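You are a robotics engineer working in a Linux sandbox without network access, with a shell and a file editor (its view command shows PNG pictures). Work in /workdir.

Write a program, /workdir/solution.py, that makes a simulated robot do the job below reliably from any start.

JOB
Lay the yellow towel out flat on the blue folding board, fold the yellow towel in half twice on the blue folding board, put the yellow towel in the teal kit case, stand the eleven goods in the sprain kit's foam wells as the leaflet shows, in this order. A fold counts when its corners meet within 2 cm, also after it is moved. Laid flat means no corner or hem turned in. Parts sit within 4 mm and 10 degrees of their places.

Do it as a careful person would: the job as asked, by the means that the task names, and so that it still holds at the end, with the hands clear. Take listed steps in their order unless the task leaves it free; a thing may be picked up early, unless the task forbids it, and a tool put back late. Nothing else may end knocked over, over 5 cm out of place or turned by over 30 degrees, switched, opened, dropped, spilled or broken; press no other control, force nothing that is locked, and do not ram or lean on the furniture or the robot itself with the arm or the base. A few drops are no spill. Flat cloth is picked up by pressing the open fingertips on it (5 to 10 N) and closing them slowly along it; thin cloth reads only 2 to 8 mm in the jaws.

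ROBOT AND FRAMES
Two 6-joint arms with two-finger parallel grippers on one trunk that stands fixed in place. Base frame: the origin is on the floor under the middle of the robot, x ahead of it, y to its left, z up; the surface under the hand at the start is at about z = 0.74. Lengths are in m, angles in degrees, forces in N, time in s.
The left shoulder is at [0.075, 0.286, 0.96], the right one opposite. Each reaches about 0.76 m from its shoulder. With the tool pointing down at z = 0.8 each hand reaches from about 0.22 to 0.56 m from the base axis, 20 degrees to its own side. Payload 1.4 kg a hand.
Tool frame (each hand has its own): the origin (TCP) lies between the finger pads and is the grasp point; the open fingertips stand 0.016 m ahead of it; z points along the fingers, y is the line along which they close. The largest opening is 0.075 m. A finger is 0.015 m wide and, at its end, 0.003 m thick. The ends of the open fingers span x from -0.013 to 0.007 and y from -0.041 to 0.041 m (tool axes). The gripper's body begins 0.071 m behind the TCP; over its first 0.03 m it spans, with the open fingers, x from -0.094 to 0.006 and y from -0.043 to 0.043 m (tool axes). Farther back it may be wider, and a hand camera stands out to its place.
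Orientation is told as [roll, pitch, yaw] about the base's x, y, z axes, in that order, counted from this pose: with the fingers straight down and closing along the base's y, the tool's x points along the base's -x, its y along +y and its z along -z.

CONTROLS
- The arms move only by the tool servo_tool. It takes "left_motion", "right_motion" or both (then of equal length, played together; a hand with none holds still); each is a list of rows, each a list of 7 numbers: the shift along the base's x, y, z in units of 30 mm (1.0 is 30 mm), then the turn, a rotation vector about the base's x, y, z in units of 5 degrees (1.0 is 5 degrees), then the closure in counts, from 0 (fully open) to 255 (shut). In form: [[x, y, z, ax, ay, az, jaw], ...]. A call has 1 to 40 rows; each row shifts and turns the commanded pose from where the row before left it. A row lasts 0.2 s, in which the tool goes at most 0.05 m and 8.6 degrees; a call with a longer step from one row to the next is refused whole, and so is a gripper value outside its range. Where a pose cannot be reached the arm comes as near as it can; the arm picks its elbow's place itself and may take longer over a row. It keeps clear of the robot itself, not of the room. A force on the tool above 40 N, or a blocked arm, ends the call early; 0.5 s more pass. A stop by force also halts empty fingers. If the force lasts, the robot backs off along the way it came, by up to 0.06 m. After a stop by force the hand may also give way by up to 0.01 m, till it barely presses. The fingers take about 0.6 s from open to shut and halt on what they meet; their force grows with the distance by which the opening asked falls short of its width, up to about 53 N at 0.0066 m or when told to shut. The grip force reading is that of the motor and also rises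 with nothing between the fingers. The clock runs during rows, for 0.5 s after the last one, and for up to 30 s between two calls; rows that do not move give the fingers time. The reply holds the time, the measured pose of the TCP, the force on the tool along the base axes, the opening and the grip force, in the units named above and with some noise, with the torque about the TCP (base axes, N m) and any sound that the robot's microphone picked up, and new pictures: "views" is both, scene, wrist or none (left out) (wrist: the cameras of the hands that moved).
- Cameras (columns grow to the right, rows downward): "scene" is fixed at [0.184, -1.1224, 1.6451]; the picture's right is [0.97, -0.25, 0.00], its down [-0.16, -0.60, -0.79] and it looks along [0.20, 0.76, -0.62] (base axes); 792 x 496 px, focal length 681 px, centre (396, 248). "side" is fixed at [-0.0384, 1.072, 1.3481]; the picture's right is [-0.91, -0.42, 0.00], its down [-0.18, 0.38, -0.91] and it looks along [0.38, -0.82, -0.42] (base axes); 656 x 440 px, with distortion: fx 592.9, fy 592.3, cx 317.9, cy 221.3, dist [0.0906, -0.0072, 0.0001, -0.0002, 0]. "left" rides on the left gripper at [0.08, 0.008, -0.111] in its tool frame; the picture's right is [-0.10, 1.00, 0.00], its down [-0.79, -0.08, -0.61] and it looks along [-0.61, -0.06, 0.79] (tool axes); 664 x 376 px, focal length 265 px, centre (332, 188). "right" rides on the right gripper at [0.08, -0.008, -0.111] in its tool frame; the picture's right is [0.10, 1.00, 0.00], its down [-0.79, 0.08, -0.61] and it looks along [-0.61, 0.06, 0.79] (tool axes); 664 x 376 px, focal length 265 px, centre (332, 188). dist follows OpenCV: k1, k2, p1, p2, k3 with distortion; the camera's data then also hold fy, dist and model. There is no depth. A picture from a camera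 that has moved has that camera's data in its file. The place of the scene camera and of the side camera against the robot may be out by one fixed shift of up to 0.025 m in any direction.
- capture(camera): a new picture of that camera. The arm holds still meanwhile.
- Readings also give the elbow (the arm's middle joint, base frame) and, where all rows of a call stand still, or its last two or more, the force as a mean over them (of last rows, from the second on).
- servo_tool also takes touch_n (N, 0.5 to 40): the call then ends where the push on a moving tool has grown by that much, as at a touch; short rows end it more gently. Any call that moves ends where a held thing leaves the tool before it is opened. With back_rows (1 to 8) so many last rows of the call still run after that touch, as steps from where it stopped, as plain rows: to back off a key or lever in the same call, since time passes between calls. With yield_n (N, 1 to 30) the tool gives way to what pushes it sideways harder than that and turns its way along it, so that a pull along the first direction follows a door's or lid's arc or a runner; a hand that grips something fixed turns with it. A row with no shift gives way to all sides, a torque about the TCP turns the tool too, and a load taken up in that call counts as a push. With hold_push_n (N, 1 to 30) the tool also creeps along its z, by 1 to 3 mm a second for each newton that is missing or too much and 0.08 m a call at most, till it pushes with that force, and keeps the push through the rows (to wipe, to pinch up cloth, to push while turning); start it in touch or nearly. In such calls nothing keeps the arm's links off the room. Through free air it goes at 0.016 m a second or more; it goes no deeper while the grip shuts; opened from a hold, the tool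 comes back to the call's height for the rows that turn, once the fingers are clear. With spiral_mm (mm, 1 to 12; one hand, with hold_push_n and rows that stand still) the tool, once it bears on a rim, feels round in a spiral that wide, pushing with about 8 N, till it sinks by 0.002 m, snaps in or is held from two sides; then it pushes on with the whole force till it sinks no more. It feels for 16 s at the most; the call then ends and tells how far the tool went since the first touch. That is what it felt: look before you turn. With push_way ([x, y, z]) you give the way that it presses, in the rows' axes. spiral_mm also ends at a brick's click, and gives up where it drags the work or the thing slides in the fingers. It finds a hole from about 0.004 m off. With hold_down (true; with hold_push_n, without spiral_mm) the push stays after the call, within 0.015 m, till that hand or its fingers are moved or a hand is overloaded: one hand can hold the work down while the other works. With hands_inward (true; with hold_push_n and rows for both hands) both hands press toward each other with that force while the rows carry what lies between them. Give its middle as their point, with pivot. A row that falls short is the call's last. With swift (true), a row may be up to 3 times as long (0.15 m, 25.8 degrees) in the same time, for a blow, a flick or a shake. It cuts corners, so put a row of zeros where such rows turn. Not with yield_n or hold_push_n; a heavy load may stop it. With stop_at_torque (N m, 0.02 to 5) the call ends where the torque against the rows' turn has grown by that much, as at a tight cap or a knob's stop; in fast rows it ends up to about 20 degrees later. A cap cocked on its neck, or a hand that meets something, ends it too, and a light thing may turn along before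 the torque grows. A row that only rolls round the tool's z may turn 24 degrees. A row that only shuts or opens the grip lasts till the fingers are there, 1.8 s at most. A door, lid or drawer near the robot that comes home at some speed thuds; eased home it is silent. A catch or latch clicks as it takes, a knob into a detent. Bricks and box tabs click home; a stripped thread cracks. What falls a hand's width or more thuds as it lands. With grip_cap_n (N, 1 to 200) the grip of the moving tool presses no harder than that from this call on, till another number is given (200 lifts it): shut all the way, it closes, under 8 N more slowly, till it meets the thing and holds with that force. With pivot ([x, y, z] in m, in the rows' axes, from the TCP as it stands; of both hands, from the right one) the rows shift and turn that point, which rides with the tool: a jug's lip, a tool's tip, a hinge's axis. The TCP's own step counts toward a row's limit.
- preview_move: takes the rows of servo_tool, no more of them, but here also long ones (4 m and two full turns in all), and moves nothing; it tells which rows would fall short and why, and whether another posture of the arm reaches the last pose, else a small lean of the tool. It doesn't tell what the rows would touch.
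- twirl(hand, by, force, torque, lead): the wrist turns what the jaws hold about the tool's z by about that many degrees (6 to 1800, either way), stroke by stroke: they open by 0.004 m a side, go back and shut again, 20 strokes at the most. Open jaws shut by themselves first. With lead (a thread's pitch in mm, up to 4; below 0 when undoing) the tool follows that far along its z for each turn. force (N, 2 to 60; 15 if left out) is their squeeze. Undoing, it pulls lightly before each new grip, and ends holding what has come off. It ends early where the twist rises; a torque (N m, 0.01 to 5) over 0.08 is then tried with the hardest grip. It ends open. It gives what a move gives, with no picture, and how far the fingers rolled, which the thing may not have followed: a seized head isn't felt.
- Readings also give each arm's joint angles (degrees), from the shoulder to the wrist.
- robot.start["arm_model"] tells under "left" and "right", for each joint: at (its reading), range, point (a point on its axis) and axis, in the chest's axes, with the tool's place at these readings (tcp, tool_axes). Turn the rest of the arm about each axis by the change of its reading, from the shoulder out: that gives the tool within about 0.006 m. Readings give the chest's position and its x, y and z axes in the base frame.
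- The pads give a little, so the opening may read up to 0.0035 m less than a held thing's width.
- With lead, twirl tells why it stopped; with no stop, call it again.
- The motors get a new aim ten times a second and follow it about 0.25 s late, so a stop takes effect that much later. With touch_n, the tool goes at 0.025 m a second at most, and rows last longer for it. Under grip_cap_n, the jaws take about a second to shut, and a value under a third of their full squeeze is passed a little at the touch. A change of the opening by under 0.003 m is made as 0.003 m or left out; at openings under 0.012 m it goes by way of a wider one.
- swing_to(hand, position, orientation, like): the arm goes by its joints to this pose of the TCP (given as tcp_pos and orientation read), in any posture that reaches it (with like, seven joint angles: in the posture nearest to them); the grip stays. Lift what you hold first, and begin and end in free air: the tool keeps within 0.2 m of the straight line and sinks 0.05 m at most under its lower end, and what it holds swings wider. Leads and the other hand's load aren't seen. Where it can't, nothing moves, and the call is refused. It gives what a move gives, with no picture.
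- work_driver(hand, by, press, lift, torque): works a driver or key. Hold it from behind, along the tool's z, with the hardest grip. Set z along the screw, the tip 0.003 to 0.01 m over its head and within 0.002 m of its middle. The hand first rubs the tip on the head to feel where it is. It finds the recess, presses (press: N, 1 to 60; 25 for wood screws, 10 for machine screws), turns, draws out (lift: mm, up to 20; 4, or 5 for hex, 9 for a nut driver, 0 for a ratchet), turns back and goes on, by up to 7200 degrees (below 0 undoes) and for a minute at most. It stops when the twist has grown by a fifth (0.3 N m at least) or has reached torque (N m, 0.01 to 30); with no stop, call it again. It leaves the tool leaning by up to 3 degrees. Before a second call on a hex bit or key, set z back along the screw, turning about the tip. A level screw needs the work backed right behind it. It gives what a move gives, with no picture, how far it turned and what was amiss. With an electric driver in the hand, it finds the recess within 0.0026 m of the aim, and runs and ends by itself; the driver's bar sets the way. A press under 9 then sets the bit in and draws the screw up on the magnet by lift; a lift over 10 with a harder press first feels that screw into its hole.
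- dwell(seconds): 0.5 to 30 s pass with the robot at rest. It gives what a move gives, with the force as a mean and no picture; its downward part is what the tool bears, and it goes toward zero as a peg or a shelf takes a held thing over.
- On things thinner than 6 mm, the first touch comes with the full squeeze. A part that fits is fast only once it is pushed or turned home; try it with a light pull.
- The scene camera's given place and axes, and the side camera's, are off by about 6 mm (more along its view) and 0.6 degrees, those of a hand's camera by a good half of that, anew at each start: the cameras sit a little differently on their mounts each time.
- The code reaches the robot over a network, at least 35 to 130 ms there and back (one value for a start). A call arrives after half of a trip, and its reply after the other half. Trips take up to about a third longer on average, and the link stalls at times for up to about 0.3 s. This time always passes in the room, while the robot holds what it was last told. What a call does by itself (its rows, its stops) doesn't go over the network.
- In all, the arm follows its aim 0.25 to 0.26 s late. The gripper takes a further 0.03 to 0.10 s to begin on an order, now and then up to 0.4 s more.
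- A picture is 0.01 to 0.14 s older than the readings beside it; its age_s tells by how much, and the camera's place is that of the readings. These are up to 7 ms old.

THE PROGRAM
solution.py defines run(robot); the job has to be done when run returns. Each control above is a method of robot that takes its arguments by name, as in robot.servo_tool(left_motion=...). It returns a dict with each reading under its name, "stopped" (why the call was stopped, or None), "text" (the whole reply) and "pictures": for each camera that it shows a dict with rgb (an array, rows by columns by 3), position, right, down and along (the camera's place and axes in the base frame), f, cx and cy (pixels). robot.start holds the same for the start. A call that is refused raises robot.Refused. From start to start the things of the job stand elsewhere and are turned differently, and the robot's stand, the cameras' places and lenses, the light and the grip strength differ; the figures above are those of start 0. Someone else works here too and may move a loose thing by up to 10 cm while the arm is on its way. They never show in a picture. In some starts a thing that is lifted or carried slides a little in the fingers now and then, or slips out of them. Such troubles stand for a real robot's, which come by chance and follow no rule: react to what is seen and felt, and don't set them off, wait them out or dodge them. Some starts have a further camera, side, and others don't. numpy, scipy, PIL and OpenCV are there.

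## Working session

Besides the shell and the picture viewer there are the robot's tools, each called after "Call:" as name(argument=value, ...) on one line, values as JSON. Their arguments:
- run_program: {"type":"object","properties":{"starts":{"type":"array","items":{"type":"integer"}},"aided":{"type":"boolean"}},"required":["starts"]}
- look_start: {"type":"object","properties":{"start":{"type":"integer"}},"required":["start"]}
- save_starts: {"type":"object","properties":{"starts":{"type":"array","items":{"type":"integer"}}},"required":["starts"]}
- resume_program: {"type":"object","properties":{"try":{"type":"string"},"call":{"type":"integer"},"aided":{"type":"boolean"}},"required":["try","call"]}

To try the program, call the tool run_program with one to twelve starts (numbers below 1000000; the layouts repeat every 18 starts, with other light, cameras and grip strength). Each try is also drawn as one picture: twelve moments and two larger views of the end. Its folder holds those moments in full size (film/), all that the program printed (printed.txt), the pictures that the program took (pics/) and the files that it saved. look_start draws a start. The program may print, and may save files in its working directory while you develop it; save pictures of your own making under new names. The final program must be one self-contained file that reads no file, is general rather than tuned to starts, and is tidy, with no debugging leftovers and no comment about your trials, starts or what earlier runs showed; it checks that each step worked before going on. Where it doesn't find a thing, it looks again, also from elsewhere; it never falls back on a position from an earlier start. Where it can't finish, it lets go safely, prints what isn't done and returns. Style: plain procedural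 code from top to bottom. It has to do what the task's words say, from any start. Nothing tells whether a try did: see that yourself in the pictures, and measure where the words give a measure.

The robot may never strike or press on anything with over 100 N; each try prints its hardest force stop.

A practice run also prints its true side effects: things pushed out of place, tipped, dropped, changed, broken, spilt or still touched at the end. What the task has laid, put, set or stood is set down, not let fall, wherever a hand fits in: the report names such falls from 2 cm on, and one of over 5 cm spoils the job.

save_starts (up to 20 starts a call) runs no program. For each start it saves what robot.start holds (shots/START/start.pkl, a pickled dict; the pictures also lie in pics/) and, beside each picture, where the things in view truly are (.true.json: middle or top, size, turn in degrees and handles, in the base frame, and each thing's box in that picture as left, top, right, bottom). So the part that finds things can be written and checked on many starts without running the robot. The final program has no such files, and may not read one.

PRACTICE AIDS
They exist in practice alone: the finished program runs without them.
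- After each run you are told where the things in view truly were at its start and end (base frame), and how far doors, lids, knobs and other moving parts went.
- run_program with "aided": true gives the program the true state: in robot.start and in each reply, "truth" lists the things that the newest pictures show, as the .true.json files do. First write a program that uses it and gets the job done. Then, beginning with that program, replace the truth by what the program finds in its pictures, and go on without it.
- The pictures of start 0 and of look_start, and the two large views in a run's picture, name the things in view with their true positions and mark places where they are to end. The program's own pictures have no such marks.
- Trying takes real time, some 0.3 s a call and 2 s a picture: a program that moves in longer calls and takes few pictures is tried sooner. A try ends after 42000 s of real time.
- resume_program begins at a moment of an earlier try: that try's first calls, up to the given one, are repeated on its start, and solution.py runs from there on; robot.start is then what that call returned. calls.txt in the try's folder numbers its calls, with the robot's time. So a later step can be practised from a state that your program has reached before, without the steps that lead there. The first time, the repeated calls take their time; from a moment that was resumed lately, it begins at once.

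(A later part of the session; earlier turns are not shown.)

```bash
cd /workdir && ls && wc -l src/*.py
```

```text
__pycache__
brief.py
calls.py
dev.py
devlib.py
fake.py
gl.py
gooddev.py
harness.py
joints.py
lib.py
maps.py
offline.py
pics
runs
shots
solution.py
src
start0
tb.py
tile.py
tmp
towdev.py
viz.py
   255 src/a_core.py
   443 src/b_sight.py
   350 src/c_move.py
   124 src/d_cloth_sight.py
   394 src/e_towel.py
   245 src/f_goods_sight.py
   432 src/g_goods.py
  2243 total
```

```bash
cd /workdir && cat src/g_goods.py
```

```text
# --------------------------------------------------------------------------------------- planning a grip
# A hold is the right tool's pose in a good's axes. A place is a foot and axes that a good is to have.

PAD = np.array([0.001, 0.0, 0.010])
GRIP_DEPTH = {"bandage": 0.016, "jar": 0.013, "can": 0.022, "roll": 0.005, "box": 0.017, "vial": 0.015}
HEADINGS, TILTS = np.arange(0, 360, 7.5) * DEG, np.arange(-60, 101, 2.5) * DEG
FINGER_GAP = 0.006


def distance_to(good, points):
    half = half_size(good.kind)
    local = (points - good.foot) @ good.axes - half * UP
    if good.kind == "box":
        return outside_box(local, half)
    return outside_box(stack(norm(local[..., :2]), local[..., 2]), half[1:])


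def finger_points(width):
    """Points all over the two fingers, in the tool's axes."""
    rings = FINGER.reshape(4, 4, 3)
    rings = np.vstack([np.linspace(a, b, count, endpoint=False) for a, b, count in zip(rings, rings[1:], (4, 3, 2))]
                      + [rings[3:]])
    backs = np.linspace(rings[:, 1], rings[:, 3], 5).reshape(-1, 3)
    points = np.vstack([rings[:, 0], backs]) + [0, width / 2, 0]
    return np.vstack([points, points * [1, -1, 1]])


def body_points():
    """Points on the underside of the right hand's body and round its camera, in the tool's axes."""
    palm = stack(*combinations(np.linspace(-0.094, 0.006, 6), np.linspace(-0.045, 0.045, 6), [-0.06]))
    back = stack(*combinations([-0.094, 0.006], np.linspace(-0.045, 0.045, 4), [-0.08, -0.1, -0.13, -0.16]))
    camera = S.mount["right"][0] + stack(*combinations(*[(-0.012, 0.012)] * 3))
    return np.vstack([palm, back, camera, S.mount["right"][0] - np.outer([0.03, 0.05], [1, 0, 0])])


def placed(points, pose):
    return pose[0][..., None, :] + points @ np.swapaxes(pose[1], -1, -2)


def goods_gap(points, but):
    """The least distance from each set of points to all the goods but one."""
    near = [good for good in S.goods if good is not but and norm(points[..., :2] - good.foot[:2]).min() < 0.12]
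    return np.min([np.full(points.shape[:-2], 0.05)] + [distance_to(good, points).min(-1) for good in near], 0)


def ground_gap(points):
    return (points[..., 2] - ground_under(points)).min(-1)


def leaflet_line():
    """The leaflet stands beyond this x and leans away from the robot."""
    return S.x[BOARD][0] + BOARD_HALF[0] + 0.02


def crowding(gap, wanted):
    return np.where(gap > 0, 3 * np.maximum(1 - gap / wanted, 0) ** 2, np.inf)


def holds_on(kind, depth):
    """The holds on a good for each tilt and each heading that its shape allows."""
    headings = np.arange(4) * np.pi / 2 if kind == "box" else HEADINGS
    axes = attitude(headings, TILTS[:, None])
    return (GOODS[kind][1] - depth) * UP - axes @ PAD, axes


def width_of(kind, hold):
    """How wide a good is between the fingers."""
    return 2 * np.where((kind == "box") & (np.abs(hold[1][..., 0, 1]) > 0.7), BOX_HALF[0], GOODS[kind][0])


def pose_at(place, hold):
    return place.foot + turned(place.axes, hold[0]), place.axes @ hold[1]


def hold_costs(good, place, holds, gap):
    """What it costs to have holds on a good at places, with the fingers `gap` from its sides."""
    tcp, axes = pose_at(place, holds)
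    axes = np.broadcast_to(axes, tcp.shape + (3,))
    q, above = (joints_for("right", (tcp + rise * UP, axes)) for rise in (0, 0.08))
    cost = np.maximum(2 * strain_of("right", q), strain_of("right", above))
    cost += crowding(np.minimum(body_gap("right", q), body_gap("right", above)), 0.01) / 3
    widths = np.broadcast_to(width_of(good.kind, holds), cost.shape)
    farthest = max(leaflet_line(), place.foot[..., 0].max() + 0.03)
    for width in np.unique(widths):
        for part, air in ((finger_points(width + 2 * gap), 0.0), (body_points(), 0.007)):
            pick = np.isfinite(cost) & (widths == width)
            if pick.any():
                points = placed(part, (tcp[pick], axes[pick]))
                ahead = (farthest + 0.35 * (points[..., 2] - TABLE_Z) - points[..., 0]).min(-1)
                cost[pick] += crowding(goods_gap(points, good) - air, 0.009) + crowding(ahead, 0.006) / 3
                cost[pick] += crowding(ground_gap(points) - air + 0.005, air + 0.006) / 2
    sight = np.linspace(S.mount["right"][0], PAD + 0.02 * UP, 12)[2:-2]
    return cost + 0.7 * (goods_gap(placed(sight, (tcp, axes)), good) < 0.006)


def well_place(index):
    foot = at_height(from_frame(S.x[CASE], WELLS[index][1]), FLOOR_Z)
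    return SimpleNamespace(foot=foot, axes=rot_z(S.x[CASE][2]))


def entry(index, ways):
    """The places by which a good enters its well: leaning toward a way, low edge first, on to the wall, upright."""
    kind, well = WELLS[index][0], well_place(index)
    lean, bias = (16 if kind == "vial" else 12) * DEG, 0.004 if kind == "box" else 0.003
    dip = lean * norm(half_size(kind)[:2]) / np.sqrt(2) * (1.35 if kind == "box" else 1)
    way = rot_z(ways + S.x[CASE][2])
    stops = [(-bias, dip + 0.009, 1), (-bias, dip + 0.0025, 1), (-bias, -0.0015, 1), (0.002, -0.0045, 1),
             (0.003, -0.008, 0.35), (0.001, FLOOR_Z - FOAM_Z, 0)]
    return [SimpleNamespace(foot=at_height(well.foot, FOAM_Z + z) + along * way[..., 0],
                            axes=way @ rot_y(share * lean) @ rot_z(-ways)) for along, z, share in stops]


def entry_costs(good, index, holds):
    """The ways in which a good may lean into a well, and what each costs with each of some holds."""
    ways = (np.arange(4) + 0.5) * np.pi / 2 if good.kind == "box" else np.arange(8) * np.pi / 4
    place = entry(index, ways[:, None])[3]
    skin = placed(np.vstack([points for _, points, _ in surface(good.kind, 0.004)]), (place.foot, place.axes))
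    sideways = direction(ways) @ holds[1][:, :2, 1].T
    return ways, hold_costs(good, place, holds, 0) + crowding(goods_gap(skin, good), 0.004) - 0.5 * sideways ** 2 + 0.5


def free_spots(good):
    """The roomiest spots on the table at three distances that suit the right hand, and what each costs."""
    spots = at_height(level_grid((0.42, -0.35), (0.12, 0.18), 0.03).reshape(3, -1, 2), TABLE_Z)
    room = np.minimum(goods_gap(spots[..., None, :] + 0.01 * UP, good),
                      outside_box(to_frame(S.x[CASE], spots), CASE_HALF) - 0.02)
    costs = crowding(room - GOODS[good.kind][0], 0.025) + 30 * norm(spots[..., :2] - [0.38, -0.36]) ** 2
    return spots[range(3), costs.argmin(1)], costs.min(1)


def plan_move(good, index=None):
    """The cheapest way to move a good to a well or else to a free spot: its cost and the holds at both ends."""
    spots = [(resting(good.kind, spot[:2], 0, False), cost) for spot, cost in zip(*free_spots(good))]
    if good.axes[2, 2] < 0.7:
        spots += [(resting(good.kind, spots[0][0].foot[:2], side * 110 * DEG, True), 3) for side in (1, -1)]
    best = SimpleNamespace(cost=np.inf)
    for depth, extra in ((GRIP_DEPTH[good.kind], 0), (0.45 * GRIP_DEPTH[good.kind], 1.5)):
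        if best.cost < extra:
            break
        holds = holds_on(good.kind, depth)
        taking = hold_costs(good, good, holds, FINGER_GAP) + extra + 1 - good.match
        taking += ((TILTS[:, None] - 12 * DEG) / (50 * DEG if index is None else 25 * DEG)) ** 2
        taking += 20 * (good.axes @ holds[1])[..., 2, 1] ** 2
        turns = np.arange(taking.shape[1])
        turns = np.abs(wrap(turns - turns[:, None], len(turns)))
        changes = np.where((good.kind == "box") & (turns % 2 == 1) & (index is not None), np.inf, 0.003 * turns)
        for place, cost in spots if index is None else [(well_place(index), 0)]:
            pairs = taking[:, :, None] + hold_costs(good, place, holds, 0.0025)[:, None] + changes + cost
            costs = pairs.min(1)
            pick = np.unravel_index(np.argsort(costs, None)[:80], costs.shape)
            costs = costs[pick]
            if index is not None:
                costs += entry_costs(good, index, (holds[0][pick], holds[1][pick]))[1].min(0)
            if costs.min() < best.cost:
                tilt, last = np.array(pick)[:, costs.argmin()]
                first = pairs[tilt, :, last].argmin()
                take, leave = ((holds[0][tilt, i], holds[1][tilt, i]) for i in (first, first if index is None else last))
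                best = SimpleNamespace(cost=costs.min(), good=good, index=index, take=take, leave=leave)
    return best


def plan_for(index):
    """The next move toward filling a well: straight there, or by way of a free spot where the grip is awkward."""
    loose = [good for good in S.goods if good.well is None]
    fitting = [good for good in loose if good.kind == WELLS[index][0]]
    best = min((plan_move(good, index) for good in fitting), key=lambda plan: plan.cost)
    neighbours = [good for good in loose if any(0 < norm(good.foot - other.foot) < 0.09 for other in fitting)]
    for goods, limit in ((fitting, 2.9), (neighbours, 99)):
        if best.cost > limit:
            plans = [plan_move(good) for good in goods if not good.shifted]
            best = min([best] + plans, key=lambda plan: plan.cost + 1.5 * (plan is not best))
    if not np.isfinite(best.cost):
        raise Stuck(f"there is no way to take the {WELLS[index][0]}")
    return best


# ------------------------------------------------------------------------------------- handling the goods

def cross_over(pose, width):
    """Take the right hand to a pose: up, over all that stands in the way and clear of the leaflet, and down."""
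    now, held = tool_pose("right"), S.held
    points = [finger_points(max(width, opening("right"))), body_points()]
    points = np.vstack(points + ([(outline_points(held.kind) - held.hold[0]) @ held.hold[1]] if held else []))
    turning = norm(vector_of(pose[1] @ now[1].T)) > 30 * DEG or norm(pose[0] - now[0]) > 0.05
    for height in np.arange(0, 0.25, 0.012) + min(now[0][2], pose[0][2]):
        ends = [(np.array([np.clip(0.21, x, x + 0.02), y, max(z, height)]), axes) for (x, y, z), axes in (now, pose)]
        inner = [(np.r_[np.clip(place[0], 0.23, leaflet_line() - 0.11), place[1:]], axes) for place, axes in ends]
        route = [ends[0], *inner * turning, ends[1]]
        across = np.vstack([np.linspace(joints_for("right", a), joints_for("right", b),
                                        3 * int(np.ceil(way_between("right", a, b) / 0.035)) + 1)[1:]
                            for a, b in zip(route, route[1:])] + [joints_for("right", ends[1])] * 3)
        swept = placed(points, real_pose("right", S.x[PART["right"]], across, S.play["right"], S.slack["right"]))
        if min(goods_gap(swept, held).min(), ground_gap(swept).min()) > 0.014:
            break
    rise = paths_through({"right": [ends[0]]}, 0.025)["right"]
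    sink = [joints_for("right", blend(ends[1], pose, share))
            for share in shares_of(way_between("right", ends[1], pose), 0.025, True)]
    path = rise + list(across[2:-3:3]) + sink
    done = pursue({"right": path}, {"right": np.where(np.arange(len(path)) < len(rise), S.jaw["right"], width)})
    check_hold()
    return done


def check_hold():
    """Keep the held good's pose up to date with the hand, and notice when it has slipped out."""
    good = S.held
    if good:
        tcp, axes = tool_pose("right")
        good.axes = axes @ good.hold[1].T
        good.foot = tcp - good.axes @ good.hold[0]
        if opening("right") < 0.5 * width_of(good.kind, good.hold):
            S.held, S.search = None, tcp[:2]
            forget(good)
            raise Missed("a good has slipped out")


def look_at_goods():
    """A picture by the right hand, with the seated goods following the case and the held one the hand."""
    check_hold()
    view = look("right")
    check_hold()
    for good in S.goods:
        if good.well is not None:
            vars(good).update(vars(well_place(good.well)))
    return view


def look_from_above(points, tried, lowest=0.92):
    pose = viewpoint("right", points, lowest, tried)
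    tried.append(pose[0])
    cross_over(pose, OPEN)
    return look_at_goods()


def missing_kinds():
    known = [good.kind for good in S.goods]
    return [kind for kind in GOODS if known.count(kind) < [each for each, _ in WELLS].count(kind)]


def find_goods():
    """Look over the table from one place after another, beginning where one went missing, till all are known."""
    spots, tried, rounds = [], [], 0
    while missing_kinds():
        if not len(spots):
            if rounds == 3:
                raise Stuck("not to be found: " + ", ".join(missing_kinds()))
            spots = level_grid((0.48, -0.3 + 0.1 * rounds), (0.3, 0.26 + 0.16 * rounds), 0.04).reshape(-1, 2)
            spots, rounds = at_height(spots, TABLE_Z + 0.03), rounds + 1
        middle = spots[norm(spots[:, :2] - S.search).argmin()]
        view = look_from_above(spots[norm(spots - middle) < 0.17], tried)
        see_goods(view, missing_kinds() if S.handled or rounds > 1 else ())
        seen = in_sight(view, project(view, spots)) & (norm(spots - view.pose[0]) < 0.45)
        spots = spots[~seen & (norm(spots - middle) > 0.05)]


def headroom(good):
    """How far the hand has to rise from its hold for the fingertips to clear a good."""
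    return placed(outline_points(good.kind), (good.foot, good.axes))[:, 2].max() + 0.014


def take(plan):
    """Grip a good after a close look at it."""
    good, width = plan.good, float(width_of(plan.good.kind, plan.take))
    S.handled, S.search = True, good.foot[:2]
    for _ in range(2):
        pose = pose_at(good, plan.take)
        rise = headroom(good) - (pose[0] + pose[1] @ FINGERTIPS)[2]
        cross_over(shifted(pose, rise * UP), width + 2 * FINGER_GAP)
        see_goods(look_at_goods())
        if not any(each is good for each in S.goods):
            raise Missed("a good is not where it was")
        if norm(pose_at(good, plan.take)[0] + rise * UP - tool_pose("right")[0]) < 0.012:
            break
    if not np.isfinite(hold_costs(good, good, (plan.take[0][None], plan.take[1][None]), FINGER_GAP - 0.002)).all():
        raise Missed("there is no room for the fingers")
    pose = pose_at(good, plan.take)
    pursue(paths_through({"right": [shifted(pose, (rise - 0.006) * UP)]}, 0.01))
    settle({"right": shifted(pose, (rise - 0.006) * UP)}, 0.003)
    if glide({"right": [pose]}, 0.01) and norm(tool_pose("right")[0] - pose[0]) < 0.008:
        work_jaws({"right": [0, 0]}, grip_cap_n=14 if good.kind == "box" else 18, free=False)
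    if not -0.0055 < opening("right") - width < 0.004:
        work_jaws({"right": [width + 2 * FINGER_GAP] * 3}, free=False)
        pursue(paths_through({"right": [shifted(tool_pose("right"), rise * UP)]}, 0.012))
        forget(good)
        raise Missed("the fingers did not close on the good")
    off, across = good.axes.T @ (tool_pose("right")[0] - pose[0]), plan.take[1][:, 1]
    off = plan.leave[1] @ plan.take[1].T @ (off - across * (off @ across))
    good.hold, good.doubt, S.held = (plan.leave[0] + off, plan.leave[1]), 1 if stands(good) else 2.5, good
    check_hold()


def look_in_hand():
    """See how the held good really sits between the fingers."""
    view, good = look_at_goods(), S.held
    tcp, axes = tool_pose("right")
    across, up = axes[:, 1], good.axes[:, 2]
    for doubt in np.array([good.doubt, 4]) * (0.6 if good.kind == "roll" else 1):
        shifts = [0.005 * doubt * up, 0.004 * doubt * np.cross(across, up), 0.002 * across]
        seen = fit_good(good, [view], shifts, [0.05 * doubt * across], tcp + axes @ PAD)
        if seen.match > 0.42 and seen.shown > 0.25:
            good.hold, good.doubt = (seen.axes.T @ (tcp - seen.foot), seen.axes.T @ axes), 1
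            break
    check_hold()
    return view


def release():
    """Press the held good home, open the fingers as far as there is room, and lift them off."""
    good, width = S.held, float(width_of(S.held.kind, S.held.hold))
    bear_down(["right"], 2)
    check_hold()
    gap = np.clip(goods_gap(placed(finger_points(width), tool_pose("right")), good) - 0.003, 0.0028, FINGER_GAP)
    work_jaws({"right": [width + 2 * gap] * 3}, free=False)
    S.held = None
    pursue(paths_through({"right": [shifted(tool_pose("right"), (headroom(good) - tip_of("right")[2]) * UP)]}, 0.01))


def set_down():
    """Stand the held good on a free spot, or lay it there with its top toward the robot if the hold allows no more."""
    good = S.held
    spots, costs = free_spots(good)
    turns = rot_z(HEADINGS) @ np.array([np.eye(3), good.axes])[:, None, None]
    feet = spots[:, None] - (outline_points(good.kind) @ turns[..., 2, :, None]).min(-2) * UP
    costs = costs[:, None] + hold_costs(good, SimpleNamespace(foot=feet, axes=turns), good.hold, FINGER_GAP)
    costs = np.minimum(costs, 99) + 20 * (1 - turns[..., 2, 2]) + 4 * turns[..., 0, 2]
    askew, spot, heading = np.unravel_index(costs.argmin(), costs.shape)
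    place = SimpleNamespace(foot=feet[askew, spot, heading], axes=turns[askew, 0, heading])
    cross_over(shifted(pose_at(place, good.hold), 0.016 * UP), 0)
    look_in_hand()
    glide({"right": [shifted(pose_at(place, good.hold), -0.002 * UP)]}, 0.005, free=False)
    release()
    lying, S.search = good.axes[2, 2] < 0.7, middle_of(good)[:2]
    vars(good).update(vars(resting(good.kind, S.search, heading_of(good.axes[:, 2 * lying]), lying)), shifted=not lying)
    see_goods(look_at_goods())


def shows_case(view):
    """Whether a picture has the case, or the goods in it, where they are thought to be."""
    looks = [agreement(good, view) for good in S.goods if good.well is not None]
    return view.case_seen or any(shown > 0.3 and match > 0.35 for shown, match in looks)


def has_entered(good, index):
    """Whether the whole foot of the held good is down in a well."""
    rim = placed(outline_points(good.kind), (good.foot, good.axes))[:16]
    return rim[:, 2].max() < FOAM_Z - 0.004 and norm((good.foot - well_place(index).foot)[:2]) < 0.006


def seat(index):
    """Lower the held good into a well, trying other ways of leaning it until it is seen to be in."""
    good, failures = S.held, 0
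    for _ in range(6):
        ways, costs = entry_costs(good, index, (good.hold[0][None], good.hold[1][None]))
        choice = (costs[:, 0] + failures).argmin()
        if not np.isfinite(costs[choice, 0]):
            break
        cross_over(pose_at(entry(index, ways[choice])[0], good.hold), 0)
        if not shows_case(look_in_hand()):
            cross_over((at_height(tool_pose("right")[0], 0.94), tool_pose("right")[1]), 0)
            find_case("right")
            continue
        stops = [pose_at(place, good.hold) for place in entry(index, ways[choice])]
        if norm(stops[0][0] - tool_pose("right")[0]) > 0.015:
            continue
        glide({"right": stops[1:2]}, 0.006)
        settle({"right": stops[1]}, 0.002)
        glide({"right": stops[2:]}, 0.005, free=False)
        look_in_hand()
        if has_entered(good, index):
            glide({"right": [shifted(tool_pose("right"), min(FLOOR_Z - good.foot[2], 0) * UP)]}, 0.005, free=False)
            release()
            vars(good).update(vars(well_place(index)), well=index)
            return S.filled.add(index)
        failures = failures + 0.7 * (np.arange(len(ways)) == choice)
        pursue(paths_through({"right": [shifted(tool_pose("right"), 0.016 * UP)]}, 0.006), free=False)
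    raise Missed("a good does not go into its well")


def sits_well(good, views):
    """Whether pictures show a good upright and down in its well."""
    seen = fit_good(good, views, np.eye(3) * 0.002, np.eye(3)[:2] * 0.1, good.foot + 0.01 * UP)
    off, sight = 2 * (middle_of(seen) - middle_of(good)) + good.foot - seen.foot, unit(good.foot - views[-1].pose[0])
    leeway = 1.3 if len(views) > 1 else 1
    return (seen.shown > 0.3 and seen.match > 0.36 / leeway and abs(seen.foot[2] - FLOOR_Z) < 0.0042 * leeway
            and seen.axes[2, 2] > np.cos((12 if good.kind == "roll" else 8) * DEG * leeway)
            and norm(off - sight * (off @ sight)) < 0.0048 * leeway)


def check_seated(good, view):
    """Make sure that a good sits in its well, looking from elsewhere if in doubt; if not, it counts as loose again."""
    views, tried = [view], []
    for _ in range(3):
        if sits_well(good, views):
            return
        tried += list(tool_pose("right")[0] + np.vstack([np.eye(3), -np.eye(3)]) * 0.04)
        views.append(look_from_above(at_height(patch(good.foot, 0.06), FOAM_Z + 0.02), tried, 0.88))
    if not sits_well(good, views[1:]):
        seen = fit_good(good, views, np.eye(3) * 0.007, np.eye(3)[:2] * 0.3)
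        S.filled.remove(good.well)
        vars(good).update(vars(seen), well=None, shifted=False, distance=0.0)
        if seen.match < 0.4:
            S.search = good.foot[:2]
            forget(good)


def stand_goods():
    """Fill the wells in the leaflet's order, and look at them all once more at the end."""
    S.search, S.handled = np.array([0.4, -0.3]), False
    park("left")
    find_case("right")
    for _ in range(4 * len(WELLS)):
        try:
            if S.held:
                set_down()
            find_goods()
            if len(S.filled) < len(WELLS):
                plan = plan_for(min(set(range(len(WELLS))) - S.filled))
                take(plan)
                if plan.index is not None:
                    seat(plan.index)
                    check_seated(plan.good, look_at_goods())
            else:
                view = look_from_above(at_height(from_frame(S.x[CASE], patch((0.1, 0), (0.06, 0.11))), FOAM_Z), [])
                for good in [good for good in S.goods if good.well is not None]:
                    check_seated(good, view)
                if len(S.filled) == len(WELLS):
                    return
        except Missed:
            continue
    raise Stuck("the goods do not come to stand in their wells")
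```

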